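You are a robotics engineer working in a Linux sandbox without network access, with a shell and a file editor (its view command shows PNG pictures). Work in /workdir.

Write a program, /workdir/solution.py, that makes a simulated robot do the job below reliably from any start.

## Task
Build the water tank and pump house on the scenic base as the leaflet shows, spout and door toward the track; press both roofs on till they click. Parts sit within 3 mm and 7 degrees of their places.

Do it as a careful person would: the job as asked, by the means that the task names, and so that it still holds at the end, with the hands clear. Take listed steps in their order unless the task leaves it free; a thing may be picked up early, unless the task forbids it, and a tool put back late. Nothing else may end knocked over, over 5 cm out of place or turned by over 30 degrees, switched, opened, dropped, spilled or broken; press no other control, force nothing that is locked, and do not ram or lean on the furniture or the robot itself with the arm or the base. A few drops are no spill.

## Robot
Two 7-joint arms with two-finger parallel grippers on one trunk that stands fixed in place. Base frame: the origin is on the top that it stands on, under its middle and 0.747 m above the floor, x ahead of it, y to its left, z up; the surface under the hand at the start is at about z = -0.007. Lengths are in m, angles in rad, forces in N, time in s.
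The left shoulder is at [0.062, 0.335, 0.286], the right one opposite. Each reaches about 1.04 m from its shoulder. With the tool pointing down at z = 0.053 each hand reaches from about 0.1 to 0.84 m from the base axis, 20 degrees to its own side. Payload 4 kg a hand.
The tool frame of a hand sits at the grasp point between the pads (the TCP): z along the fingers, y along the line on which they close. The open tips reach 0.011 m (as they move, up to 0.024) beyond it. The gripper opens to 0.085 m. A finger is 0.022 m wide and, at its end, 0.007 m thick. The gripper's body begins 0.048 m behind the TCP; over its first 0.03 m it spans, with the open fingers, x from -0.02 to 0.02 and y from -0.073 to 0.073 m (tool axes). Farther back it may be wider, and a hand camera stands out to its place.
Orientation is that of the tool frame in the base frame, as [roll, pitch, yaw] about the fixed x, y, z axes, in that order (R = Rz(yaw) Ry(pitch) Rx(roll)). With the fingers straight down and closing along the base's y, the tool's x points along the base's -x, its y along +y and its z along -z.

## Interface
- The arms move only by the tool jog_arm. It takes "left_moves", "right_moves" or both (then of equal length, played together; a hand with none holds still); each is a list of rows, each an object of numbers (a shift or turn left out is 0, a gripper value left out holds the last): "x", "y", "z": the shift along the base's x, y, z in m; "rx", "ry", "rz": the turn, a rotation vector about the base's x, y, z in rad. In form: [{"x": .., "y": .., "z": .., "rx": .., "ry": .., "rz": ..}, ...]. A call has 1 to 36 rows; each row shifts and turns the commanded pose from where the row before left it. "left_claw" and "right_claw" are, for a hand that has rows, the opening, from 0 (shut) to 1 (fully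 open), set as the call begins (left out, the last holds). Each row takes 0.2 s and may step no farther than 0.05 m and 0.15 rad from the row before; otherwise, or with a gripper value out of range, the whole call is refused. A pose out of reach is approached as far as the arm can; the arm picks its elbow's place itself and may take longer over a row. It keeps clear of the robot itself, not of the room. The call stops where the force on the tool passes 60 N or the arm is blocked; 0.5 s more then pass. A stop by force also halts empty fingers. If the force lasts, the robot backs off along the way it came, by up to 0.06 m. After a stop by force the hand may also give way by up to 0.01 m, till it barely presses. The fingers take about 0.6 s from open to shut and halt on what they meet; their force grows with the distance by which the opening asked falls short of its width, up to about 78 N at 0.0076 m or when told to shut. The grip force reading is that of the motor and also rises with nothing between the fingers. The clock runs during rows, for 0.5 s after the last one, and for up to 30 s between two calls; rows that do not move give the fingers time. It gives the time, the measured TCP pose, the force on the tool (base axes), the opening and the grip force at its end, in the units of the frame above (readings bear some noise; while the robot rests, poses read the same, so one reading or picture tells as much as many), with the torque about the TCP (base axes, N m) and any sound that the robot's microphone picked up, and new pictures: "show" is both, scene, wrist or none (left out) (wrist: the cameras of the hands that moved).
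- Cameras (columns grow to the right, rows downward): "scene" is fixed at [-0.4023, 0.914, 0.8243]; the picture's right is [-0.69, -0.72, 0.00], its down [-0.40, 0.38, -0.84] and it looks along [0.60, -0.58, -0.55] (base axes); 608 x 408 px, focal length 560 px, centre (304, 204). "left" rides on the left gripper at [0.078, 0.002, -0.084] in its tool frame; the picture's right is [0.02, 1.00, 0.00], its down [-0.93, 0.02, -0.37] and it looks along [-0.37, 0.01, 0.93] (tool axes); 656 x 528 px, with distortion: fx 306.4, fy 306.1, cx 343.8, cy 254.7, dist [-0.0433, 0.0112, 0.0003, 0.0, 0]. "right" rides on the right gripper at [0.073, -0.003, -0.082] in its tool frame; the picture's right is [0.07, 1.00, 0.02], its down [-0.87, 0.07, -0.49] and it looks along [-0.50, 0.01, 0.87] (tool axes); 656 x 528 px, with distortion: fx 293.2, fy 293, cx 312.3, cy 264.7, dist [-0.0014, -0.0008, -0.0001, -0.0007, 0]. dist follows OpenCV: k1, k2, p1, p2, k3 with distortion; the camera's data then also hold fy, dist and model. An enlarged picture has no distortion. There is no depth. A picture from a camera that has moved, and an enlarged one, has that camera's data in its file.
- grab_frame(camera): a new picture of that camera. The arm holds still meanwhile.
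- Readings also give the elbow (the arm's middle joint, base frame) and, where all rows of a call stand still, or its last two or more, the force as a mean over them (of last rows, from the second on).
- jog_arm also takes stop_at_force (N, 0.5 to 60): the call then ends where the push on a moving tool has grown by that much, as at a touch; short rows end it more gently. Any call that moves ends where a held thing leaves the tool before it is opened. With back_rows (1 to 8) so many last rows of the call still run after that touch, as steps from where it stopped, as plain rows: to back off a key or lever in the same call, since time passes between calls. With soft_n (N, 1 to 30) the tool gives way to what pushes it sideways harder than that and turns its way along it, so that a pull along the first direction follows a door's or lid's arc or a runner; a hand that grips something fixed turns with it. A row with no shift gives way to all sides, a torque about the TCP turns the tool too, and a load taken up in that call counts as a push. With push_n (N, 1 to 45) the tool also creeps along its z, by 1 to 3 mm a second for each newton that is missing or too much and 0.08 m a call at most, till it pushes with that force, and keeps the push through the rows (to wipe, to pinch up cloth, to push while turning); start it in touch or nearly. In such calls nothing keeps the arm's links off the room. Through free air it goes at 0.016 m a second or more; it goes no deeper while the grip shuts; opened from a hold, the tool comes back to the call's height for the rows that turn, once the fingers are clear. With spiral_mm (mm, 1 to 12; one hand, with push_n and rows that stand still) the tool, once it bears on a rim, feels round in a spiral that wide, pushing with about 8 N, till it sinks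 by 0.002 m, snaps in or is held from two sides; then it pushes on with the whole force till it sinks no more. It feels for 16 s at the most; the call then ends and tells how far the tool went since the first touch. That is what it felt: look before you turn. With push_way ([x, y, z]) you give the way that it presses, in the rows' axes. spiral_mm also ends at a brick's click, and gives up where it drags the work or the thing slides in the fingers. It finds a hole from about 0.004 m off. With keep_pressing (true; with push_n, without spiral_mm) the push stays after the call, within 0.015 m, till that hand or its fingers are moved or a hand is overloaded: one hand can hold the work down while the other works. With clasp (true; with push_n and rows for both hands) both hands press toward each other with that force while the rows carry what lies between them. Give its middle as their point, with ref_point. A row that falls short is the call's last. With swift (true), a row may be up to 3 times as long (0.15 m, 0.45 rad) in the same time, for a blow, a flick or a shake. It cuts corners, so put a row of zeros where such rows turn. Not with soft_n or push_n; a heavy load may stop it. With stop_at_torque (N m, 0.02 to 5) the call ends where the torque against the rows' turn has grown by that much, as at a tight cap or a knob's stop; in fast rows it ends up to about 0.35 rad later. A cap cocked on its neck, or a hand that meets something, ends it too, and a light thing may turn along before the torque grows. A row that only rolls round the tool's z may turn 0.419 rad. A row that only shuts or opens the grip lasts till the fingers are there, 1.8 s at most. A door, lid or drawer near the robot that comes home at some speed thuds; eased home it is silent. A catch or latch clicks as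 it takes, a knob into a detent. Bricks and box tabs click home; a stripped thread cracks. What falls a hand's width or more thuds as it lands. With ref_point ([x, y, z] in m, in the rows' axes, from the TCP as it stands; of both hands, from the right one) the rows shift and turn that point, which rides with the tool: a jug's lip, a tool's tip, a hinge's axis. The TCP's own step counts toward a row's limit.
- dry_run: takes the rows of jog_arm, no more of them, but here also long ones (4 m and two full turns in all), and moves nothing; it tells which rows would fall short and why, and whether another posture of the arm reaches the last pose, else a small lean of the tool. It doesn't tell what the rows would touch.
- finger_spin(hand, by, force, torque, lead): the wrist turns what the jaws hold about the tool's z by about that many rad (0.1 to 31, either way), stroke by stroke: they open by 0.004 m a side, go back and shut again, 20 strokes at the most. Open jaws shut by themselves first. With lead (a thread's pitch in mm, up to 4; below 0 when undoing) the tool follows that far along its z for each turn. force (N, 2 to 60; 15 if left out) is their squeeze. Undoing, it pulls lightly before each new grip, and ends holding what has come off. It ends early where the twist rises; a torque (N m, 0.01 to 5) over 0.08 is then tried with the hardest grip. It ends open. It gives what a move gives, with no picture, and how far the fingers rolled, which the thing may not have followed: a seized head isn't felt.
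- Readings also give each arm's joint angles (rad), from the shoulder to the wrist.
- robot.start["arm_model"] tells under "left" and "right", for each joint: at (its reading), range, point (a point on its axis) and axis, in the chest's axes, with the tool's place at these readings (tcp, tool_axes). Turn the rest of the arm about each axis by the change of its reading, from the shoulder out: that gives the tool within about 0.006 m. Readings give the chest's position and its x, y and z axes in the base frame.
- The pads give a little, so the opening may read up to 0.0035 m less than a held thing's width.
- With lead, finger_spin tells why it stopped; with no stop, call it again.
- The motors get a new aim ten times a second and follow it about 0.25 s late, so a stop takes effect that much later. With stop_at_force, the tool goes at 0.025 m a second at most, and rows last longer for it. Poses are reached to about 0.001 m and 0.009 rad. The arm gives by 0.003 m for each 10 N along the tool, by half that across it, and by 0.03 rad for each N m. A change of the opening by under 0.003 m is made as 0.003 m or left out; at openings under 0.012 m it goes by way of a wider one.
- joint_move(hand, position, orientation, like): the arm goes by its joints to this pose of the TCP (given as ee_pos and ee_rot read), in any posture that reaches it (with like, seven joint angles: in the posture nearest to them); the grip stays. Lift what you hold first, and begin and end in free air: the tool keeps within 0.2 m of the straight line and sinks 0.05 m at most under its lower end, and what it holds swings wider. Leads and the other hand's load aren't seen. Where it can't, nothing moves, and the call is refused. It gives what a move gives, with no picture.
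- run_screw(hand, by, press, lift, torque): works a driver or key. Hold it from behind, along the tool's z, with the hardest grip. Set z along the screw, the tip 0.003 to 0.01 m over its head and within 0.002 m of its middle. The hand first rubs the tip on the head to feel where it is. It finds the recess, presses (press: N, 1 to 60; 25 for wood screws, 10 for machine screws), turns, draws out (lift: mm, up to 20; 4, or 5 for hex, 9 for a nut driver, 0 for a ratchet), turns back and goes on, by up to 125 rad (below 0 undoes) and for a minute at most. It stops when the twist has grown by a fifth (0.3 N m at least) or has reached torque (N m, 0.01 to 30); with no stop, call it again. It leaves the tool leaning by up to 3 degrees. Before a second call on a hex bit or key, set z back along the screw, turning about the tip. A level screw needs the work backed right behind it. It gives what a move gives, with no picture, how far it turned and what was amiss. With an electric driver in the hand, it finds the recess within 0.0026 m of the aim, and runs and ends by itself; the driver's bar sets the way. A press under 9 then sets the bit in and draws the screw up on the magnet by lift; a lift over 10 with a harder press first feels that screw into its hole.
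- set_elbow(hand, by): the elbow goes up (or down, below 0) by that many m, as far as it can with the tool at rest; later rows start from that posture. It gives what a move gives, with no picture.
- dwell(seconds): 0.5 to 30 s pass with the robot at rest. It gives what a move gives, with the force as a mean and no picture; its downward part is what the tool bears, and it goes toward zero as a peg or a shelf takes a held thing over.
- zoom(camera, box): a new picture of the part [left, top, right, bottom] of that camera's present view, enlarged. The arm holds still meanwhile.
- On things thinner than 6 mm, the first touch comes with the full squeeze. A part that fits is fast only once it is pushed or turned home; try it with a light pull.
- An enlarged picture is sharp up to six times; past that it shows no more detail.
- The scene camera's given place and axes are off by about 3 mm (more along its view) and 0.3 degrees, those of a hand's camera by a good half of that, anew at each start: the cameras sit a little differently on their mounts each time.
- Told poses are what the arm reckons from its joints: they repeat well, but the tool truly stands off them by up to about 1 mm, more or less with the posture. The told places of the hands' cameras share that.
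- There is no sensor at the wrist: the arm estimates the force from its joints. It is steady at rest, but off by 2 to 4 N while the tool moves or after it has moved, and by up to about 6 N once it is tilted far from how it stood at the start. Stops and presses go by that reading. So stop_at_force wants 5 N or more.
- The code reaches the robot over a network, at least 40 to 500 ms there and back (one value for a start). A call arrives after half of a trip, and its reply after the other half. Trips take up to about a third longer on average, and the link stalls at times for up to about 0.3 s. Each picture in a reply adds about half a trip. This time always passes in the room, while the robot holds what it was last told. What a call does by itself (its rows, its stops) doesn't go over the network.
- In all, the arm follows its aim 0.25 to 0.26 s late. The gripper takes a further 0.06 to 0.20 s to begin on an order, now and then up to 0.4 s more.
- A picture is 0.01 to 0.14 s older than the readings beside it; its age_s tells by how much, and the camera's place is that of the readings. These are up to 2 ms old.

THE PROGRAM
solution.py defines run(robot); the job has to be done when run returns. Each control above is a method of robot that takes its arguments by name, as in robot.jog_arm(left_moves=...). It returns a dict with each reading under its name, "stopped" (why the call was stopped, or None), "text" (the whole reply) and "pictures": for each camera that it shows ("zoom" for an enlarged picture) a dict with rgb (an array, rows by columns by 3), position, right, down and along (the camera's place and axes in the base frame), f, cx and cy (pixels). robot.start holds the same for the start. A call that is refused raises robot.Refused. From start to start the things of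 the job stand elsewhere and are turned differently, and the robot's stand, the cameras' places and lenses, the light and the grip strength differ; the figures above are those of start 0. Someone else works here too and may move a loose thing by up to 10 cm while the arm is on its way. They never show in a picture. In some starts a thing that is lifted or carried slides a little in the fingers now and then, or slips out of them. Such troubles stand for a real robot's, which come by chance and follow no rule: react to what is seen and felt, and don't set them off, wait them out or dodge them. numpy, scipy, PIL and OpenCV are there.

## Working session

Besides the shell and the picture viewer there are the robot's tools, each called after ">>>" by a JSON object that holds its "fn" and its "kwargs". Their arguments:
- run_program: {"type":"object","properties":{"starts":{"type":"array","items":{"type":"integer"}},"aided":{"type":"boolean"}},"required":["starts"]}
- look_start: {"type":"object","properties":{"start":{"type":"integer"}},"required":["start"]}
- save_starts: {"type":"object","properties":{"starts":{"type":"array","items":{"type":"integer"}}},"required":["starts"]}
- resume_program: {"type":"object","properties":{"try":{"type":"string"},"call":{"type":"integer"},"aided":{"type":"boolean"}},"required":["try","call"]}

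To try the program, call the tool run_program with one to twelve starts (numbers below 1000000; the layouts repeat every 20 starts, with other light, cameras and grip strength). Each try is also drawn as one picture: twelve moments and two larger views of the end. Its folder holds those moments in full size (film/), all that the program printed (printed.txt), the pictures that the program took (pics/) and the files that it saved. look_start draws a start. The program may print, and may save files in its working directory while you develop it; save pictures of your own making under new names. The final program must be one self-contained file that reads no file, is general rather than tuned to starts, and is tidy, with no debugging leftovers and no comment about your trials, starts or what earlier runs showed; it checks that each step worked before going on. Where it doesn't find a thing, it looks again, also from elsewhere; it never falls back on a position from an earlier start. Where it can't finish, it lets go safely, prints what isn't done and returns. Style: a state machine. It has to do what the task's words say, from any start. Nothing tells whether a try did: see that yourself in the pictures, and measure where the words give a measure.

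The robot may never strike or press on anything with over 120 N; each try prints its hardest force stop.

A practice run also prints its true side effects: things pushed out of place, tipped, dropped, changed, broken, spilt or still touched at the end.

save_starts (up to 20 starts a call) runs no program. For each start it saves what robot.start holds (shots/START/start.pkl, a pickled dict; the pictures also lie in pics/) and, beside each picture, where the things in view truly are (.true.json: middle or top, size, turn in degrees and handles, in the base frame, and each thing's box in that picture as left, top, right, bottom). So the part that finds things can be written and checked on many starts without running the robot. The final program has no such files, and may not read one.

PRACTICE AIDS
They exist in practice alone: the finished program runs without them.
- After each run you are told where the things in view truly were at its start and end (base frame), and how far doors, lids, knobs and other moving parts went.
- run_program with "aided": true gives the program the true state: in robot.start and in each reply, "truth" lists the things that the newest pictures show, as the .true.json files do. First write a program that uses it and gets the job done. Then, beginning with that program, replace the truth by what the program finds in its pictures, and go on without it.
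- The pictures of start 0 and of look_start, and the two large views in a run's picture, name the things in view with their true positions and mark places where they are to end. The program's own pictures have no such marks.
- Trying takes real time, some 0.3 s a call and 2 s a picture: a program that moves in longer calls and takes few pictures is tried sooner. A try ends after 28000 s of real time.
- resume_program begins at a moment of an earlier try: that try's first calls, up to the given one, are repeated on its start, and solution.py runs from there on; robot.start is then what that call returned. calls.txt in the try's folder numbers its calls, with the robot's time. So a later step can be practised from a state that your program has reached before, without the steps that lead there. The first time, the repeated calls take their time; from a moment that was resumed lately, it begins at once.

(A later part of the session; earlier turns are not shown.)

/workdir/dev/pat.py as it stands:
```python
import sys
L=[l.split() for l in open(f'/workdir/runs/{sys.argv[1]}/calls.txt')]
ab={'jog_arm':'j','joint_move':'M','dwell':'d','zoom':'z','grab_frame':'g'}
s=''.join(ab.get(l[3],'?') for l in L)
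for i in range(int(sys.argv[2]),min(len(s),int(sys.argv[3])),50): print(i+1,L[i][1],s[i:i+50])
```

View /workdir/runs/044_start7014/film.png

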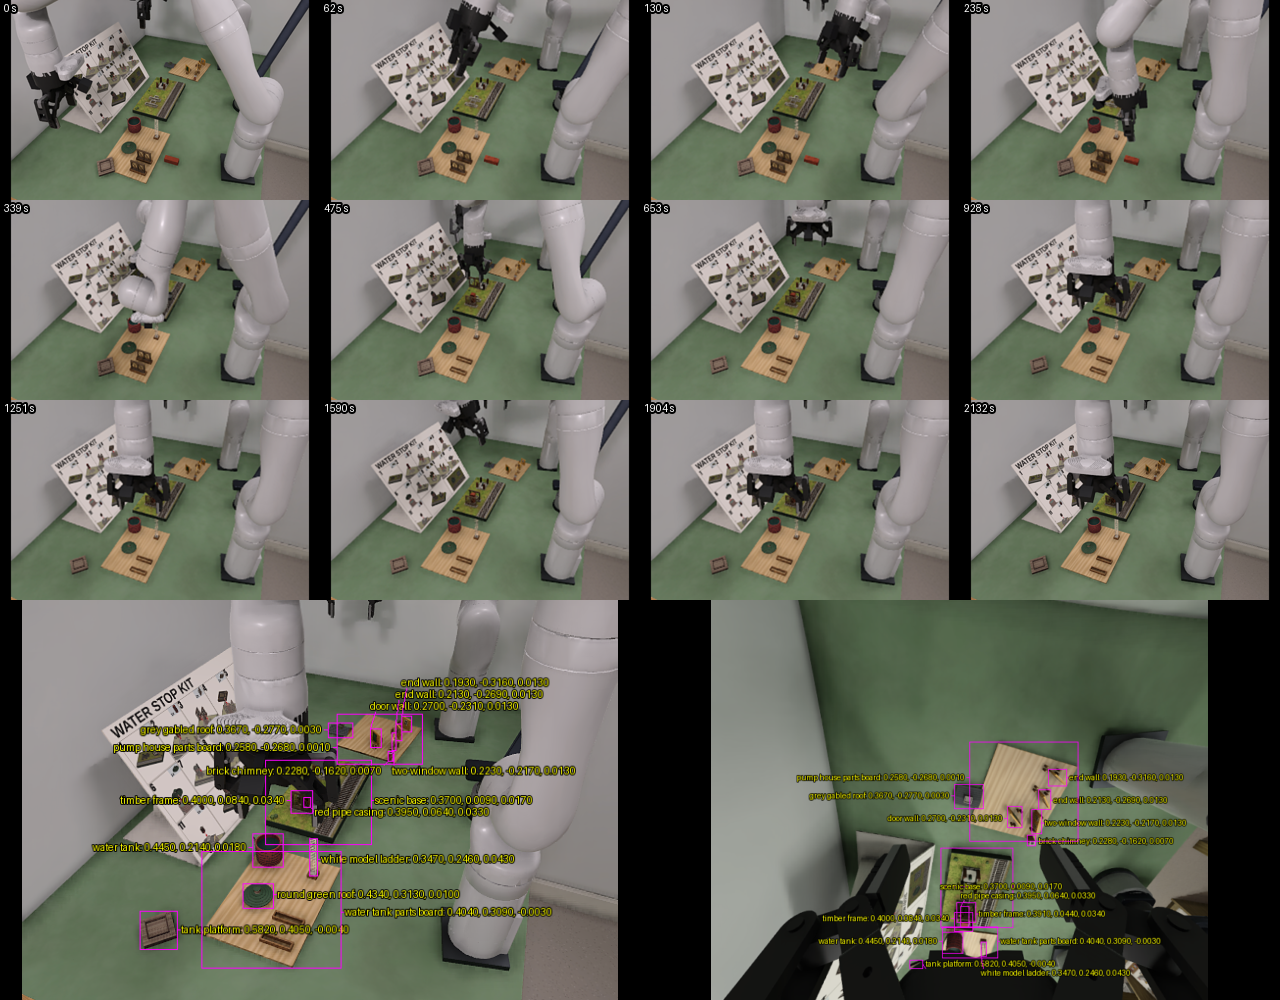

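```bash
cd /workdir/dev; cat src/h_build.py
```

```text
from src.g_plan import *  # DEV


# ---------------------------------------------------------------------------------------------
# The state machine
# ---------------------------------------------------------------------------------------------

SQUEEZE, HOVER, SAFE_HEIGHT = 5 * MM, 4 * MM, 0.18
TOUCH, HARDEST_PRESS = 8.0, 46.0
PATIENCE, MOST_SHOVES = 10, 2


class State(Enum):
    PREPARE = auto()
    CHOOSE = auto()
    SURVEY = auto()
    INSPECT = auto()
    PLAN = auto()
    MAKE_ROOM = auto()
    SHOVE = auto()
    TAKE = auto()
    HAND_OVER = auto()
    CARRY = auto()
    ALIGN = auto()
    INSERT = auto()
    PRESS = auto()
    RELEASE = auto()
    CHECK = auto()
    PLUMB = auto()
    STRAIGHTEN = auto()
    SET_DOWN = auto()
    RECOVER = auto()
    FINISH = auto()
    END = auto()


class Build:
    """Each state has a method of its name, which does the state's work and returns the next state."""

    def __init__(self, robot):
        self.arms = [Arm(robot, "left"), Arm(robot, "right")]
        self.scene = Scene()
        self.steps = list(STEPS)
        self.worker = self.arms[0]
        self.part = self.chosen = self.grip = self.resting = None
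        self.setbacks = self.shoves = 0
        self.may_lean = False

    def run(self, state=State.PREPARE):
        while state is not State.END:
            log_state(self, state)  # LOG
            try:
                state = getattr(self, state.name.lower())()
            except Setback as setback:
                print(f"{state.name.lower()}: {setback}")
                self.setbacks += 1
                state = State.RECOVER

    # Helpers

    @property
    def step(self):
        return self.steps[0]

    @property
    def seat(self):
        return self.scene.seat(self.step)

    @property
    def hover(self):
        return self.step.depth * MM * self.scene.scale + HOVER

    @property
    def helper(self):
        return self.other(self.worker)

    def other(self, arm):
        return self.arms[arm is self.arms[0]]

    def arms_by_side(self, place):
        return sorted(self.arms, key=lambda arm: -arm.side * place[1])

    def held(self):
        """The part in the worker's fingers, where it is now."""
        self.part.body = self.part.body.at(self.worker.pose @ inverse(self.grip.tool))
        return self.part.body

    def load_of(self, arm):
        return self.held() if self.grip and arm is self.worker else None

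    def state_with_part(self):
        if self.chosen.aside:
            return State.SET_DOWN
        return State.HAND_OVER if self.chosen.meeting is not None and self.worker is self.chosen.arm else State.CARRY

    def still_holds(self):
        return abs(self.worker.opening - self.grip.width) < 2.5 * MM

    def height(self):
        return self.held().pose[2, 3] - self.seat.pose[2, 3]

    def over_seat(self, height):
        """The tool pose that holds the part at a height over its seat."""
        return shifted(self.seat.pose @ self.grip.tool, height * Z)

    def obstacles_for(self, arm, hands=()):
        if self.grip:
            self.held()
        own_load = [self.part] if self.grip and arm is self.worker else []
        return self.scene.obstacles(*own_load, hands=[self.other(arm).hand, *hands])

    def travel(self, arm, goal):
        if norm(goal[:3, 3] - arm.pose[:3, 3]) < 5 * MM and norm(turn_between(arm.pose, goal)) < 0.05:
            return
        way = find_way(arm, goal, self.obstacles_for(arm), self.load_of(arm))
        if way is None:
            raise Setback("there is no clear way")
        self.glide(arm, way[0])
        for pose in way[1:]:
            arm.swing_to(pose)
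        self.glide(arm, goal)

    @staticmethod
    def glide(arm, goal, least=3 * MM):
        """A straight move on which nothing should be touched."""
        if norm(goal[:3, 3] - arm.pose[:3, 3]) > least and not arm.line_to(goal, stop_at_force=1.5 * TOUCH):
            raise Setback(arm.reply["stopped"])

    def park(self, arm):
        """Takes a hand to its own side of the table.  If there is no way, the other one goes first."""
        if not find_way(arm, arm.parking, self.obstacles_for(arm), self.load_of(arm)):
            self.travel(self.other(arm), self.other(arm).parking)
        self.travel(arm, arm.parking)

    def go_to_see(self, arm, points, distance, elevations, eyes=(), hands=(), sweep=np.pi):
        if arm.opening < FULL_OPENING - 3 * MM:
            arm.open_to(FULL_OPENING)
        for angles in (elevations, (0.55, 0.85, 1.15)):
            for pose in viewpoints(arm, points, distance, angles, self.obstacles_for(arm, hands), eyes, sweep)[:5]:
                try:
                    self.travel(arm, pose)
                    return arm.rest()
                except Setback as setback:
                    print(f"viewpoint: {setback}")
        raise Setback("there is no free viewpoint")

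    def views_of_patch(self, number):
        middle = PATCHES[number]
        arm = self.helper if self.grip else self.arms_by_side(middle)[0]
        self.park(self.other(arm))
        square, views = np.c_[CORNERS, np.zeros(4)] * PATCH_HALF / 2, []
        for _ in range(3):
            self.go_to_see(arm, middle + square + 0.03 * Z, 0.39, (1.05,), [view.eye for view in views])
            views += [arm.look(middle + tile + square, 15 * MM) for tile in square]
        return views

    def views_of_walls(self):
        views = []
        for arm, heading in zip((*self.arms, self.arms[1]), np.add((0.4, -0.55, -1.4), RANDOM.uniform(-0.1, 0.1))):
            self.travel(arm, shifted(spin(Z, heading) @ spin(Y, -0.4) @ DOWN, (0.38, 0.03 + 0.3 * arm.side, 0.36)))
            arm.rest()
            views.append(arm.look(arm.hand.corners, 1.0))
        return views

    def find_leaflet(self):
        """The leaflet is only in the way; till it is found, the arms keep out of the back of the table."""
        arm, scene = self.helper if self.grip else self.arms[0], self.scene
        self.park(self.other(arm))
        ahead = np.array([0.49, 0.0, 0.12])
        self.go_to_see(arm, ahead[None], 0.33, (0.7, 0.85), [ahead + Y])
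        sighting = scene.seek_leaflet([arm.look(scene.base.body.corners, 1.0)])
        scene.leaflet.body = sighting.body if sighting.quality > FAINT else None

    def find_lost_things(self):
        scene, views = self.scene, functools.cache(self.views_of_patch)
        if not scene.base.body and scene.find(scene.base, views).quality <= FAINT:
            raise Setback("the base was not found")
        if not scene.leaflet.body:
            self.find_leaflet()
        for board in scene.boards:
            if not board.body:
                scene.find(board, views)
        scene.find_parts(views)

    def views_from_both(self, points, margin):
        own, side = [arm.look(points, margin) for arm in (self.worker, self.helper)]
        side.screens += own.screens
        return [own, side]

    def views_of_seat(self, body):
        """Pictures from both hands of a body and of what it is to sit on, made to agree on the latter."""
        views = self.views_from_both(np.r_[body.corners, self.scene.seat(step_under(self.step)).corners], 5 * MM)
        if not self.scene.register(self.step, views):
            raise Setback(f"the {self.step.on.name} did not show where expected")
        return views

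    def measure_grip(self, views):
        skew = 0.004 if self.grip.width < 6 * MM else 0.025
        leeway = Leeway((3, 1, 3), (skew, 0.08, skew), axes=self.worker.pose[:3, :3])
        sighting = self.scene.sight(self.part, self.held().placing, leeway, views)
        if sighting.quality < FAINT or not self.still_holds():
            raise Setback(f"the {self.part.kind.name} is not in the fingers as expected")
        self.part.body = sighting.body
        self.grip.tool = inverse(sighting.body.pose) @ self.worker.pose

    def sits_in_place(self):
        """Whether the part shows in its seat.  It cannot sit too low, and a roof that clicked is home."""
        try:
            views = self.views_of_seat(self.seat)
        except Setback:
            return False
        sighting = self.scene.sight(self.part, self.seat.placing, Leeway(1.5, 0.04), views)
        self.part.body = turned_to_mark(self.part.kind.mark, sighting.body, views, loyalty=0.2).body
        shift, turn = self.part.body.middle - self.seat.middle, turn_between(self.seat.pose, self.part.body.pose)
        log_check(self, sighting, shift, turn)  # LOG
        miss = norm(np.maximum(shift, (-1, -1, 0)))
        return sighting.quality > FAINT and miss < (3 if self.step.clicks else 2) * MM and norm(turn) < np.radians(5)

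    def grasp(self, arm, grip, leeway):
        """Comes up to the part, aims by a last look, and shuts the fingers on it."""
        part, tool = self.part, self.part.body.pose @ grip.tool
        arm.misses.append(tool)
        if self.obstacles_for(arm).clearance(hand_at(backed(tool), arm.opening), 2 * ROOMY) < 2 * ROOMY:
            arm.open_to(grip.opening)
        self.travel(arm, backed(tool))
        arm.rest()
        sighting = self.scene.sight(part, part.body.placing, leeway, [arm.look(part.body.corners)])
        if sighting.quality < FAINT:
            raise Setback(f"the {part.kind.name} is no longer where it was")
        part.body, tool = sighting.body, sighting.body.pose @ grip.tool
        arm.open_to(grip.opening)
        self.glide(arm, backed(tool, 20 * MM))
        arm.line_to(tool, pace=2.5 * MM, stop_at_force=TOUCH)
        if norm(arm.pose[:3, 3] - tool[:3, 3]) < 4 * MM:
            arm.open_to(grip.width - SQUEEZE)
            arm.rest()
        if abs(arm.opening - grip.width) > 2 * MM:
            self.let_go(arm, grip.opening)
            raise Setback(f"the fingers missed the {part.kind.name}")
        arm.misses.pop()

    @staticmethod
    def let_go(arm, opening):
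        arm.open_to(opening)
        arm.line_to(backed(arm.pose), pace=8 * MM)

    def lower_and_let_go(self):
        """Lowers the held part till it bears on whatever is under it."""
        while (drop := self.held().corners[:, 2].min() - self.scene.table) > 0:
            goal = shifted(self.worker.pose, -min(drop + 7 * MM, 50 * MM) * Z)
            if not self.worker.line_to(goal, pace=1.5 * MM, stop_at_force=TOUCH):
                break
        self.held()
        opening, self.grip = self.grip.opening, None
        self.let_go(self.worker, opening)

    # States

    def prepare(self):
        """Draws the hands up and back from what has not been seen yet, and calibrates their cameras."""
        for arm in self.arms:
            x, _, z = arm.pose[:3, 3]
            arm.line_to(shifted(arm.pose, (min(0.44 - x, 0), 0, 0.36 - z)))
        for arm in reversed(self.arms):
            self.park(arm)
            arm.calibrate()
        return State.SURVEY

    def choose(self):
        """Takes up the next step, with the nearest part of its kind."""
        if not self.steps or self.setbacks >= PATIENCE:
            return State.FINISH
        parts = [part for part in self.scene.parts if part.kind is self.step.kind and not part.seated_by]
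        if not self.scene.base.body or not any(part.body for part in parts):
            return State.SURVEY
        if self.grip:
            return self.state_with_part()
        if self.may_lean and self.setbacks < 3:
            return State.PLUMB
        self.part = min((part for part in parts if part.body),
                        key=lambda part: norm(part.body.middle - self.seat.middle))
        return State.INSPECT

    def survey(self):
        """Looks for the room's walls, and for all the things that have no known place."""
        scene = self.scene
        if scene.walls is UNSEEN_WALLS and not self.grip:
            scene.walls = find_walls(self.views_of_walls())
        self.find_lost_things()
        if not any(part.body for part in scene.parts if part.kind is self.step.kind and not part.seated_by):
            raise Setback(f"the {self.step.kind.name} was not found")
        return State.CHOOSE

    def inspect(self):
        """Looks closely at the part and its neighbours from two sides, or more till all is certain."""
        part, mark, close = self.part, self.part.kind.mark, []
        self.worker = self.arms_by_side(part.body.middle)[0]
        self.park(self.helper)
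        for elevations in ((0.8, 1.0), (1.0, 1.2), (1.2, 1.4), (0.9, 1.1)):
            self.go_to_see(self.worker, part.body.spread(40), 0.24, elevations, [view.eye for view in close])
            close.append(self.worker.look(part.body.corners, 35 * MM))
            if len(close) > 1:
                sighting = self.scene.examine(part, part.body, close)
                certain = sighting.quality > CLEAR and part.kind.turn_apart(part.body, sighting.body) < 0.3
                part.body = sighting.body
                if certain and (not mark or turned_to_mark(mark, part.body, close).quality > mark.needed):
                    break
        if sighting.quality < FAIR:
            part.lose()
            raise Setback(f"the {part.kind.name} is not where it seemed to be")
        if not self.scene.identify(part, close):
            raise Setback(f"what seemed to be the {self.step.kind.name} is the {part.kind.name}")
        if not self.scene.refresh([*close, self.worker.look(part.body.corners, 0.15)], part):
            self.find_lost_things()
        return State.PLAN

    def plan(self):
        """Picks the arm and the grip.  A part that seems to be sunk into the ground really lies on it."""
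        part, corners = self.part, self.part.body.corners
        body = part.body.at(shifted(part.body.pose, Z * max(0, *self.scene.ground(corners) - corners[:, 2])))
        may_put_aside = (body.pose[2, 2] > 0.9 or self.setbacks > 2) and not (self.chosen and self.chosen.aside)
        self.chosen = best_plan(self.arms_by_side(body.middle), part.kind, body, self.seat,
                                self.scene.obstacles(part), may_put_aside)
        self.chosen and log_plan(self)  # LOG
        return State.TAKE if self.chosen else State.MAKE_ROOM

    def make_room(self):
        """Sets out to put aside a loose neighbour of a part that the fingers cannot get at."""
        gaps = {part: part.body.gap(self.part.body.cloud).min() for part in self.scene.loose_parts(self.part)}
        for part in sorted((part for part in gaps if gaps[part] < 20 * MM), key=gaps.get):
            source = Station(self.worker, part.kind, part.body, self.scene.obstacles(part), TAKING_GAPS)
            if plan := plan_aside(source, None, WORST_COST):
                self.part, self.chosen = part, plan
                log_plan(self)  # LOG
                return State.TAKE
        return State.SHOVE

    def shove(self):
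        """Shifts a part that the fingers cannot get at with their tips; not often, as its board may go along."""
        arm, shove = self.worker, find_shove(self.worker, self.part.body, self.scene.obstacles(self.part))
        if not shove or self.shoves == MOST_SHOVES:
            raise Setback(f"there is no room to grip the {self.part.kind.name}")
        tool, stroke = shove
        self.shoves += 1
        arm.open_to(0)
        self.travel(arm, backed(tool))
        arm.line_to(tool, pace=2.5 * MM, stop_at_force=TOUCH)
        arm.line_to(shifted(arm.pose, stroke), pace=2.5 * MM, stop_at_force=TOUCH)
        self.glide(arm, backed(shifted(arm.pose, -stroke / 4)))
        self.setbacks += 1
        return State.CHOOSE

    def take(self):
        self.worker = self.chosen.arm
        self.park(self.helper)
        self.grasp(self.worker, self.chosen.grip, Leeway((2, 2, 0.4), (0.005, 0.005, 0.02)))
        self.grip, self.resting = self.chosen.grip, self.part.body
        self.glide(self.worker, shifted(self.worker.pose, 40 * MM * Z))
        return self.state_with_part()

    def hand_over(self):
        """Passes a part that could not be taken the right way round to the other hand."""
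        giver, taker, part = self.worker, self.helper, self.part
        self.travel(giver, self.chosen.meeting @ self.grip.tool)
        self.go_to_see(taker, self.held().spread(40), 0.24, (0.2, 0.5, 0.8), [giver.eye])
        giver.rest()
        self.measure_grip(self.views_from_both(part.body.corners, 15 * MM))
        source = Station(taker, part.kind, part.body, self.scene.obstacles(part, hands=[giver.hand]),
                         TAKING_GAPS, in_air=True)
        plan = plan_direct(source, Station(taker, part.kind, self.seat, self.scene.obstacles(part), LEAVING_GAPS))
        if not plan:
            raise Setback(f"there is no room for the other hand on the {part.kind.name}")
        self.travel(taker, backed(part.body.pose @ plan.grip.tool, 2 * STANDOFF))
        self.glide(taker, backed(taker.pose, -STANDOFF))
        try:
            self.grasp(taker, plan.grip, Leeway(1, 0.01))
            opening, self.worker, self.grip, self.resting = self.grip.opening, taker, plan.grip, self.seat
            self.let_go(giver, opening)
        finally:
            self.glide(self.helper, backed(self.helper.pose))
        self.park(giver)
        return State.CARRY

    def carry(self):
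        """Brings the part high over its seat, and the other hand to where it can watch."""
        scene, worker = self.scene, self.worker
        grip = Station(worker, self.part.kind, self.seat, scene.obstacles(self.part), LEAVING_GAPS).adapt(self.grip)
        if not grip:
            return State.SET_DOWN
        self.grip, self.resting = grip, self.seat
        self.park(self.helper)
        top = max(thing.body.corners[:, 2].max() for thing in scene.things if thing.seated_by or thing is scene.base)
        self.travel(worker, self.over_seat(top + 20 * MM - self.seat.pose[2, 3]))
        entering = self.seat.at(shifted(self.seat.pose, self.step.depth * MM * Z))
        points = np.r_[entering.spread(40), scene.seat(step_under(self.step)).spread(30) + MM * Z]
        hands = [hand_at(backed(self.over_seat(0), back), grip.opening, fine=True) for back in (0, STANDOFF)]
        self.go_to_see(self.helper, points, 0.29, (0.45, 0.6, 0.8), [(self.over_seat(0) @ worker.mount)[:3, 3]],
                       hands, sweep=1.1)
        worker.rest()
        own, side = worker.look(self.held().corners, 15 * MM), self.helper.look(points, 1.0)
        side.screens += own.screens
        if not scene.follow(scene.base, [side]):
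            scene.base.lose()
            raise Setback("the base has been moved")
        self.measure_grip([own, side])
        return State.ALIGN

    def align(self):
        """Holds the part just over its seat, and corrects its pose by what both cameras show."""
        self.glide(self.worker, self.over_seat(max(self.hover, self.height())))
        self.glide(self.worker, self.over_seat(self.hover))
        for _ in range(4):
            self.worker.rest()
            self.measure_grip(self.views_of_seat(self.held()))
            miss = norm(self.part.body.corners - self.seat.corners - self.hover * Z).max()
            note(f"miss {miss / MM:.1f}")  # LOG
            if miss > 12 * MM:
                break
            self.glide(self.worker, self.over_seat(self.hover), least=0.0)
            if miss < 2.5 * MM:
                return State.INSERT
        raise Setback(f"the {self.part.kind.name} would not line up with its seat")

    def insert(self):
        """Lowers the part into its seat, and feels for the way in if it bears on the rim."""
        allowed, left_to_press = 0.4 * self.step.depth * MM, 1.5 * MM * self.step.clicks
        self.worker.heard_click = False
        self.worker.line_to(self.over_seat(-MM), pace=1.3 * MM, stop_at_force=TOUCH)
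        note(f"short {self.height() / MM:.1f}")  # LOG
        if not self.still_holds():
            raise Setback(f"the {self.part.kind.name} slipped out of the fingers")
        if self.height() > allowed:
            self.worker.jog([np.zeros(6)] * 2, push_n=TOUCH, push_way=[0, 0, -1], spiral_mm=2.0)
            note(f"spiral {self.height() / MM:.1f}")  # LOG
        if self.height() > allowed + left_to_press:
            for height in (self.hover, self.hover + HOVER):
                self.worker.line_to(self.over_seat(height), pace=2.5 * MM)
            raise Setback(f"the {self.part.kind.name} caught on the way in")
        return State.PRESS if self.step.clicks else State.RELEASE

    def press(self):
        """Presses a roof down till it clicks, and eases off again.

        The arm gives sideways too, which would rock the tower.  So it goes by nudges that keep it on its line.
        """
        arm, start, pressed = self.worker, self.worker.pose, 0.0
        while not arm.heard_click and arm.force[2] < HARDEST_PRESS and pressed < 30 * MM:
            arm.nudge(-1.3 * MM, start)
            pressed += 1.3 * MM
        strain = pressed - start[2, 3] + arm.pose[2, 3]
        for rise in (*np.diff(span(0, strain, 1.5 * MM)), 0.0):
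            arm.nudge(rise, start)
        note(f"press {strain / MM:.1f} {self.height() / MM:.1f} {(arm.pose - start)[:2, 3] / MM}")  # LOG
        if not arm.heard_click:
            raise Setback(f"the {self.part.kind.name} did not click")
        return State.RELEASE

    def release(self):
        opening, self.grip = self.grip.opening, None
        self.part.body = self.seat
        self.let_go(self.worker, opening)
        return State.CHECK

    def check(self):
        """Looks whether the part sits in its place, and from elsewhere if it does not seem to."""
        self.worker.open_to(max(self.worker.opening, 50 * MM))
        self.worker.rest()
        if not self.sits_in_place():
            for arm in (self.worker, self.helper):
                self.go_to_see(arm, self.seat.spread(40), 0.26, (0.6, 0.8), [self.other(arm).eye], sweep=1.1)
            if not self.sits_in_place():
                raise Setback(f"the {self.part.kind.name} does not sit in its place")
        self.part.seated_by, self.part.body = self.step, self.seat
        self.may_lean |= self.steps.pop(0).clicks
        self.setbacks = 0
        return State.CHOOSE

    def plumb(self):
        """Measures how far the tower leans, as its frames can rock in their sockets."""
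        scene, roof, tank = self.scene, self.scene.part_of(ROUND_ROOF), self.scene.part_of(TANK)
        points = np.r_[scene.seat(SITES[0]).spread(30), tank.body.spread(20), roof.body.spread(10)]
        self.park(self.arms[1])
        for arm in self.arms:
            self.go_to_see(arm, points, 0.28, (0.5, 0.7), [tank.body.outward(X)], sweep=1.3)
        views = self.views_from_both(points, 20 * MM)
        if not scene.register(STEPS[0], views):
            scene.base.lose()
            raise Setback("the tank footings did not show where expected")
        sighting = scene.sight(tank, tank.body.placing, Leeway((6, 1.5, 0.6), axes=tank.body.pose[:3, :3]), views)
        if sighting.quality < FAINT:
            raise Setback("the water tank did not show where expected")
        lean = (sighting.body.middle - tank.body.middle) @ tank.body.pose[:3, 0]
        note(f"lean {lean / MM:.1f}")  # LOG
        if abs(lean) < 2 * MM:
            self.may_lean, self.setbacks = False, 0
            return State.CHOOSE
        self.part, roof.body = roof, roof.body.at(roof.body.pose @ pose_of(lean * X))
        return State.STRAIGHTEN

    def straighten(self):
        """Sets a leaning tower upright by its roof."""
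        roof, upright = self.part, self.scene.seat(self.part.seated_by)
        self.worker = self.arms[0]
        self.park(self.helper)
        grips = Station(self.worker, roof.kind, roof.body, self.scene.obstacles(roof), TAKING_GAPS).choices(1, 10)
        if not grips:
            raise Setback("there is no room to grip the leaning tower")
        self.grasp(self.worker, grips[0], Leeway((2, 2, 0.4)))
        self.worker.line_to(shifted(self.worker.pose, (upright.middle - roof.body.middle) * [1, 1, 0]),
                            pace=MM, stop_at_force=TOUCH)
        self.let_go(self.worker, grips[0].opening)
        roof.body = upright
        self.setbacks += 1
        return State.CHOOSE

    def set_down(self):
        """Lays the held part on a free spot of the table, to be taken anew."""
        self.park(self.helper)
        tool = free_spot(self.worker, self.resting, self.grip, self.obstacles_for(self.worker))
        if tool is None:
            raise Setback(f"there is no free spot for the {self.part.kind.name}")
        self.travel(self.worker, shifted(tool, 25 * MM * Z))
        self.lower_and_let_go()
        self.setbacks += 1
        return State.CHOOSE

    def recover(self):
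        """Lifts the hands clear.  A dropped part is sought anew, and so are all if setbacks go on."""
        self.worker.rest()
        if self.grip and not self.still_holds():
            self.held()
            self.part.lose()
            self.grip = None
        for part in self.scene.parts:
            if part.body and not (self.grip or part.seated_by) and self.setbacks % 4 == 0:
                part.lose()
        for arm in (self.worker, self.helper):
            rise = SAFE_HEIGHT - (self.load_of(arm) or arm.hand).corners[:, 2].min()
            if rise > 3 * MM:
                arm.line_to(shifted(arm.pose, rise * Z), pace=8 * MM)
        if self.grip and self.setbacks in (PATIENCE // 2, PATIENCE):
            return State.SET_DOWN
        if self.setbacks >= PATIENCE:
            return State.FINISH
        if not all(arm.calibrated for arm in self.arms):
            return State.PREPARE
        return State.CHOOSE if all(thing.body for thing in self.scene.things) else State.SURVEY

    def finish(self):
        if self.grip:
            self.lower_and_let_go()
        for arm in self.arms:
            try:
                self.park(arm)
            except Setback as setback:
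                print(f"parking: {setback}")
        undone = [step.kind.name for step in self.steps] + ["setting the tower upright"] * self.may_lean
        if undone:
            print("Not done:", ", ".join(undone))
        else:
            print("The water tank and the pump house are built.")
        return State.END


def run(robot):
    Build(robot).run()
```

```bash
cd /workdir/dev; cat src/f_scene.py; python pat.py 044_start7014 150 820
```

```text
from src.e_arm import *  # DEV


# ---------------------------------------------------------------------------------------------
# The leaflet's steps, and what is known of the things on the table
# ---------------------------------------------------------------------------------------------

@dataclass(eq=False)
class Step:
    """A part goes `depth` mm deep into its seat, till its foot is at `place` on another thing."""
    kind: Kind
    on: Kind
    place: tuple
    depth: float = 0.0
    turn: float = 0.0
    clicks: bool = False


SITES = (Step(TOWER_SITE, BASE, (*TOWER, 0)), Step(HOUSE_SITE, BASE, (*HOUSE, 0)))
STEPS = (
    Step(CASING, TOWER_SITE, (0, 0, 0), 7),
    Step(FRAME, TOWER_SITE, (-22, 0, 0), 7),
    Step(FRAME, TOWER_SITE, (22, 0, 0), 7),
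    Step(PLATFORM, TOWER_SITE, (0, 0, 47), 5),
    Step(TANK, PLATFORM, (0, 0, 8.4), 4),
    Step(ROUND_ROOF, TANK, (0, 0, 42), 6, clicks=True),
    Step(LADDER, TOWER_SITE, (38.3, 0, 0), 7),
    Step(DOOR_WALL, HOUSE_SITE, (0, -18.5, 0), 36),
    Step(BACK_WALL, HOUSE_SITE, (0, 18.5, 0), 36),
    Step(END_WALL, HOUSE_SITE, (-24.5, 0, 0), 36, turn=np.pi / 2),
    Step(END_WALL, HOUSE_SITE, (24.5, 0, 0), 36, turn=np.pi / 2),
    Step(GABLED_ROOF, HOUSE_SITE, (0, 0, 31.2), 5, clicks=True),
    Step(CHIMNEY, GABLED_ROOF, (0, 0, 20.7), 5),
)


def step_under(step):
    return next(other for other in SITES + STEPS if other.kind is step.on)


UNSEEN = Sighting(None, 0.0)
PATCHES, PATCH_HALF = np.array([(0.33, y, 0.0) for y in (0.0, 0.3, -0.3)]), 0.21
TABLE_HEIGHT = -0.007
UNSEEN_WALLS = ((X, 0.6), (-Y, 0.5))
TRUNK = Body(Shape([box((-100, 130), 120, (0, 160)), lathe([(45, 0), (45, 800)], sides=12)]
                   + [solid for y in (-330, 330) for solid in (rod((60, y, 0), (60, y, 350), (55, 55), sides=12),
                                                               box((-10, 130), (y - 70, y + 70), (-10, 5)))],
                   8 * MM, 10 * MM), np.eye(4))
UNSEEN_BACK = Body(Shape([box((500, 800), 600, (0, 280))], 10 * MM, 15 * MM), np.eye(4))


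def find_walls(views):
    """The room's walls behind and to the right, as (direction, distance), by where the green table top ends."""
    tones = [cv2.blur(view.tones, (3, 3)) for view in views]

    def edge(heading, nearest):
        distances, lengths = nearest + np.arange(0, 0.4, 5 * MM), 0
        points = carry(spin(Z, heading), grid(distances, np.arange(-0.8, 0.8, 10 * MM), [TABLE_HEIGHT]))
        for view, image in zip(views, tones):
            red = sample(image, view.project(points).reshape(len(distances), -1, 2))[..., 0]
            red[~view.sees(points).reshape(red.shape)] = np.nan
            lengths += ((red[4:] - red[:-4] > 0.05) & (red[:-4] < 0.02)).sum(1) * 10 * MM
        lengths = ndimage.uniform_filter(lengths, 3)
        return lengths.max(), (carry(spin(Z, heading), X), distances[2 + lengths.argmax()] - 15 * MM)

    corners = [zip(edge(heading, 0.58), edge(heading - np.pi / 2, 0.41)) for heading in np.arange(-0.5, 0.5, 0.01)]
    lengths, walls = max(map(tuple, corners), key=lambda corner: np.prod(corner[0]))
    note(f"walls {np.array(lengths) * 100} {[(np.round(d[1], 2).item(), np.round(x, 3).item()) for d, x in walls]}")  # LOG
    return walls if min(lengths) > 0.15 else UNSEEN_WALLS


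class Obstacles:
    """Bodies to keep clear of, on a table between walls.  The `loose` ones among them topple at a touch."""

    def __init__(self, bodies, table=-1.0, walls=(), loose=()):
        self.bodies, self.table, self.walls, self.loose = bodies, table, walls, loose
        self.clouds = [body.cloud for body in bodies]

    def clearance(self, body, limit):
        """How far a body is from the nearest of them, up to a limit."""
        corners, shape = body.corners, body.shape
        gaps = [limit, corners[:, 2].min() - self.table]
        gaps += [distance - (corners @ direction).max() for direction, distance in self.walls]
        low, high = shape.corners.min(0) - limit, shape.corners.max(0) + limit
        for other, cloud in zip(self.bodies, self.clouds):
            outer = body.inward(other.corners)
            if (outer.max(0) > low).all() and (outer.min(0) < high).all():
                points = body.inward(cloud)
                points = points[((points > low) & (points < high)).all(1)]
                gaps.append(shape.gap(points).min(initial=1) * body.scale)
        return min(gaps)

    def hidden_share(self, eye, points):
        return np.any([body.hides(eye, points) for body in self.bodies], 0).mean()


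@dataclass(eq=False)
class Thing:
    """A thing on the table.  While it has no body, it is sought, first of all near `last_seen`."""
    kind: Kind
    body: Body = None
    last_seen: np.ndarray = None
    seated_by: Step = None

    def lose(self):
        self.body, self.last_seen = None, self.body.middle


class Scene:
    def __init__(self):
        self.base, self.leaflet = Thing(BASE), Thing(LEAFLET)
        self.boards = [Thing(kind) for kind in BOARDS]
        self.parts = sorted((Thing(step.kind) for step in STEPS), key=lambda part: -part.kind.shape.area)
        self.things = [self.base, self.leaflet, *self.boards, *self.parts]
        self.scale, self.table, self.walls = None, TABLE_HEIGHT, UNSEEN_WALLS
        self.bare_base = []

    @property
    def blanks(self):
        """The first views of the bare base, moved along with it."""
        return [replace(view, pose=self.base.body.pose @ view.pose) for view in self.bare_base]

    def bodies(self, *but):
        return [thing.body for thing in self.things if thing.body and thing not in but]

    def loose_parts(self, *but):
        return [part for part in self.parts if part.body and not part.seated_by and part not in but]

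    def part_of(self, kind):
        return next(part for part in self.parts if part.kind is kind)

    def obstacles(self, *but, hands=()):
        unseen = [] if self.leaflet.body else [UNSEEN_BACK]
        loose = [part.body for part in self.loose_parts(*but)]
        return Obstacles([TRUNK, *unseen, *self.bodies(*but), *hands], self.table, self.walls, loose)

    def seat(self, step):
        """The step's part as it is to stand."""
        under = self.base.body if step.on is BASE else self.seat(step_under(step))
        place = pose_of(np.multiply(step.place, MM * self.scale), step.turn * Z)
        return Body(step.kind.shape, under.pose @ place, self.scale)

    def put(self, thing, body):
        """Notes where a thing is.  What is seated on the base goes with it."""
        thing.body = body
        if self.scale is None:
            self.scale, self.table = body.scale, body.corners[:, 2].min()
        for part in self.parts:
            if part.seated_by and self.base.body:
                part.body = self.seat(part.seated_by)

    def ground(self, points):
        """The height of the table, board or base under each point."""
        heights = np.full(points.shape[:-1], self.table)
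        for body in self.bodies(self.leaflet, *self.parts):
            slab = body.shape.solids[0].corners.max(0)
            heights[(abs(body.inward(points)[..., :2]) < slab[:2] - 2 * MM).all(-1)] = body.outward(slab)[2]
        return heights

    def patches_for(self, thing):
        """The numbers of the table's patches, in the order in which a thing is likely to lie in them."""
        order = [step.kind for step in STEPS]
        board = self.boards[order.index(thing.kind) > order.index(LADDER)] if thing in self.parts else thing
        if thing.last_seen is not None:
            likely = thing.last_seen
        elif board.body:
            likely = board.body.middle
        else:
            likely = PATCHES[[self.base, *self.boards].index(board)]
        return np.argsort(norm(PATCHES - likely))

    def sight(self, thing, guesses, leeway, views, blanks=()):
        """The best sighting of a thing from some guessed placings."""
        extras = (blanks, self.ground) if thing in self.parts else ()
        sightings = search(thing.kind, np.reshape(guesses, (-1, 4, 4)), leeway, views, self.bodies(thing), *extras)
        log("sight", thing.kind, sightings, views, guesses, leeway, self.bodies(thing))  # LOG
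        return sightings[0] if sightings else Sighting(thing.body, 0.0)

    def find_parts(self, views_of):
        """Seeks the lost parts.  Those that do not show clearly get a second try when the others are known."""
        first = {part.kind: self.find(part, views_of, CLEAR) for part in self.parts if not part.body}
        for part in sorted(self.parts, key=lambda part: -first.get(part.kind, UNSEEN).quality):
            if not part.body:
                self.find(part, views_of, FAINT, first.get(part.kind, UNSEEN))

    def find(self, thing, views_of, least=FAINT, best=UNSEEN):
        """Seeks a thing patch by patch, and notes the best sighting if it will do.  `views_of` shows a patch."""
        if best.body and Obstacles(self.bodies(self.base, *self.boards)).clearance(best.body, MM) < -MM:
            best = UNSEEN
        for number in map(int, self.patches_for(thing)):
            sightings = [best, self.seek(thing, PATCHES[number], views_of(number))]
            if number == 0 and thing in self.parts:
                sightings += [self.seek_on_base(thing, views_of(0)), self.seek_at_seat(thing, views_of(0))]
            best = max(sightings, key=lambda sighting: sighting.quality)
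            if best.quality > CLEAR:
                break
        if best.quality > least:
            self.put(thing, best.body)
            self.identify(thing, views_of(int(norm(PATCHES - best.body.middle).argmin())))
            if thing is self.base and not self.bare_base:
                self.bare_base = [replace(view, pose=inverse(best.body.pose) @ view.pose, screens=[])
                                  for view in views_of(0)]
        return best

    def seek(self, thing, middle, views):
        """The best sighting of a thing that rests on the table or on a board, in the patch round a middle."""
        places = self.places(middle)
        if thing is self.base:
            leeway = Leeway((30, 30, 1), (0, 0, 0.3)) if self.scale else Leeway((30, 30, 10), (0, 0, 0.3), 0.08)
            return self.sight(thing, resting_guesses(BASE, self.scale or 1.0, places, views), leeway, views)
        if thing in self.boards:
            guesses = resting_guesses(thing.kind, self.scale, places, views)
            return self.sight(thing, guesses, Leeway((30, 30, 1), (0, 0, 0.3)), views)
        for body in (TRUNK, *self.bodies(*self.boards, *self.parts)):
            places = places[body.gap(places + 2 * MM * Z) > 3 * MM]
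        places[:, 2] = self.ground(places)
        if thing.kind is LADDER and self.boards[0].body:
            in_holder = self.boards[0].body.placing @ pose_of(LADDER_HOLDER * MM)
            if (sighting := self.sight(thing, in_holder, Leeway(1, 0.02), views)).quality > FAIR:
                return Sighting(sighting.body, 1.0)
        return self.seek_part(thing, places, views, self.bodies(*self.boards))

    def seek_on_base(self, part, views):
        base = self.base.body
        places = base.outward(RANDOM.uniform(base.shape.corners.min(0), base.shape.corners.max(0), (20000, 3))
                              * [1, 1, 0])
        return self.seek_part(part, places, views, self.bodies(self.base, *self.boards), self.blanks)

    def seek_at_seat(self, part, views):
        """A part that fell just over its seat may have stayed on the parts under it, upright or askew."""
        step = STEPS[sum(bool(other.seated_by) for other in self.parts)]
        if part.kind is not step.kind or part.last_seen is None:
            return UNSEEN
        upright = [shifted(self.seat(step).placing, up * MM * Z) for up in np.linspace(0, step.depth + 4, 4)]
        rough = self.sight(part, upright, Leeway((8, 8, 3), (0.15, 0.15, 0.3)), views)
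        if rough.quality < CLEAR:
            askew = self.sight(part, tumbled_guesses(self.seat(step)), Leeway(8, 0.3), views, self.blanks)
            rough = max(rough, askew, key=lambda sighting: sighting.quality)
        return self.examine(part, rough.body, views) if rough.quality > FAIR else UNSEEN

    def seek_part(self, part, places, views, masks, blanks=()):
        masked = [replace(view, screens=view.screens + masks, slabs=self.bodies(*self.parts)) for view in views]
        sightings = []
        for upright in (True, False):
            guesses = resting_guesses(part.kind, self.scale, places, masked, upright)
            rough = self.sight(part, guesses, Leeway((10, 10, 3), (0.1, 0.1, 0.5)), masked, blanks)
            exact = self.examine(part, rough.body, views) if rough.quality > FAINT else rough
            sightings.append(Sighting(exact.body, min(exact.quality, rough.quality)))
            if sightings[-1].quality > CLEAR:
                break
        return max(sightings, key=lambda sighting: sighting.quality)

    def seek_leaflet(self, views):
        behind = self.base.body.pose @ pose_of((0, 0.2, -20 * MM * self.scale))
        return self.sight(self.leaflet, behind, Leeway((50, 50, 1), (0, 0, 0.2)), views)

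    def places(self, middle, count=60000):
        return np.c_[middle[:2] + RANDOM.uniform(-PATCH_HALF, PATCH_HALF, (count, 2)), np.full(count, self.table)]

    def examine(self, part, body, views):
        """The sighting of a part that lies about where a body does, in whichever way round."""
        ways = [unit(view.eye - body.middle) for view in views]
        ways += [end * body.pose[:3, 2] for end in (-1, 1) if part.kind.slender]
        slid = [shifted(body.placing, by * MM * way)
                for way in np.unique(np.round(ways, 2), axis=0) for by in (-8, -4, 3, 6, 9, 12)]
        sighting = self.sight(part, [*lookalikes(body), *slid], Leeway(3, 0.06), views)
        if part.kind.mark and sighting.quality > FAINT:
            marked = turned_to_mark(part.kind.mark, sighting.body, views).body
            sighting = self.sight(part, marked.placing, Leeway(2, 0.04), views)
        return sighting

    def identify(self, thing, views):
        """Tries a wall as each kind of wall, and renames it if need be.  Tells whether its name was right."""
        if thing.kind not in WALLS:
            return True
        loose, middle = [part for part in self.parts if part.kind in WALLS and not part.seated_by], 17.8 * MM * Z
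        guesses = np.array([thing.body.placing @ pose_of(middle + shift * MM, turn * np.pi / 2 * Y) @ pose_of(-middle)
                            for shift in grid((-6, 0, 6), [0], (-6, 0, 6)) for turn in range(4)])
        fits = [(sighting.quality + 0.02 * (kind is thing.kind), kind, sighting.body)
                for kind in WALLS if any(part.kind is kind for part in loose)
                for sighting in search(kind, guesses, Leeway(3, 0.06), views, self.bodies(thing), (), self.ground)]
        _, kind, body = max(fits, key=lambda entry: entry[0], default=(0, thing.kind, thing.body))
        wr(f"  identify {thing.kind.name} {[(k.name[0], round(float(q), 2)) for q, k, _ in fits]}")  # LOG
        if kind is thing.kind:
            return True
        namesakes = [part for part in loose if part.kind is kind]
        for part in [part for part in namesakes if not part.body] or namesakes:
            part.body = None
        part.kind, thing.kind, thing.body = thing.kind, kind, body
        return False

    def follow(self, thing, views):
        """Brings a thing's place up to date.  Tells whether it was still about there."""
        turn = 2 * MM / thing.body.radius
        sighting = self.sight(thing, thing.body.placing, Leeway((3, 3, 0.7), (0, 0, turn)), views)
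        if sighting.quality > FAINT:
            self.put(thing, sighting.body)
        return sighting.quality > FAINT

    def refresh(self, views, part):
        """Follows the loose things round a part, and loses those that are gone.  Tells whether all were there."""
        around = [thing for thing in self.things if thing.body and not thing.seated_by
                  and thing not in (self.leaflet, part)
                  and norm(thing.body.middle - part.body.middle) < 0.12 + thing.body.radius]
        for thing in around:
            points, others = thing.body.spread(30), self.bodies(thing)
            showing = [view for view in views if view.sees(points, others).mean() > 0.7]
            if showing and not self.follow(thing, showing):
                thing.lose()
        return all(thing.body for thing in around)

    def register(self, step, views):
        """Shifts the base to where the first view shows the step's seat, and the other views to agree."""
        under = self.seat(step_under(step))
        others = [part.body for part in self.parts if part.body and part.kind is not step.on]
        found = [search(step.on, under.placing[None], Leeway((2, 2, 0.6)), [view], others)[0] for view in views]
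        for view, each in zip(views, found):  # LOG
            log("register", step.on, [each], [view], under.placing, Leeway((2, 2, 0.6)), others)  # LOG
        if min(sighting.quality for sighting in found) < FAINT:
            return False
        shifts = [sighting.body.middle - under.middle for sighting in found]
        self.put(self.base, self.base.body.at(shifted(self.base.body.pose, shifts[0])))
        for view, shift in zip(views, shifts):
            view.pose = shifted(view.pose, shifts[0] - shift)
        return True
151 358.6 dzMdzzMdzjjjjdjjMjMddzzjdzzjdzzjjjjjdzzMjMdzMdzzMd
201 450.8 zjjjjdjjMMddzzjdzzjdzzjjjjjdzzMjMdzMdzzMdzdjMdzMdz
251 555.6 MdzMdzdjMdzzzzMdzzzzMdzzzzMdzzzzMdzzzzMdzzzzMMdzzz
301 690.7 zMdzzzzMdzzzzMMdzMdzMdzMdzdjMdzzzzMdzzzzMdzzzzMdzz
351 808.9 zzMdzzzzMdzzzzMMdzzzzMdzzzzMdzzzzMMdzMdzMdzMdzdjMd
401 960.6 zzzzMdzzzzMdzzzzMdzzzzMdzzzzMdzzzzMMdzzzzMdzzzzMdz
451 1077.8 zzzMdzMdzMdzMdzdjMMdzzzzMdzzzzMdzzzzMMdzzzzMdzzzzM
501 1230.2 dzzzzMMdzzzzMdzzzzMdzzzzMdzMdzMdzMdzdMdzzzzMdzzzzM
551 1371.3 dzzzzMdzzzzMdzzzzMdzzzzMMdzzzzMdzzzzMdzzzzMMdzMdzM
601 1530.1 dzMdzdjMdzzzzMdzzzzMdzzzzMdzzzzMdzzzzMdzzzzMMdzzzz
651 1669.2 MdzzzzMdzzzzMMdzMdzMdzMdzdjMdzzzzMdzzzzMdzzzzMdzzz
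701 1797.2 zMdzzzzMdzzzzMMdzzzzMdzzzzMdzzzzMMdzMdzMdzMdzdjMdz
751 1942.6 zzzMdzzzzMdzzzzMdzzzzMdzzzzMdzzzzMMdzzzzMdzzzzMdzz
801 2057.9 zzMMdzMdzMdzMdzdjM
```

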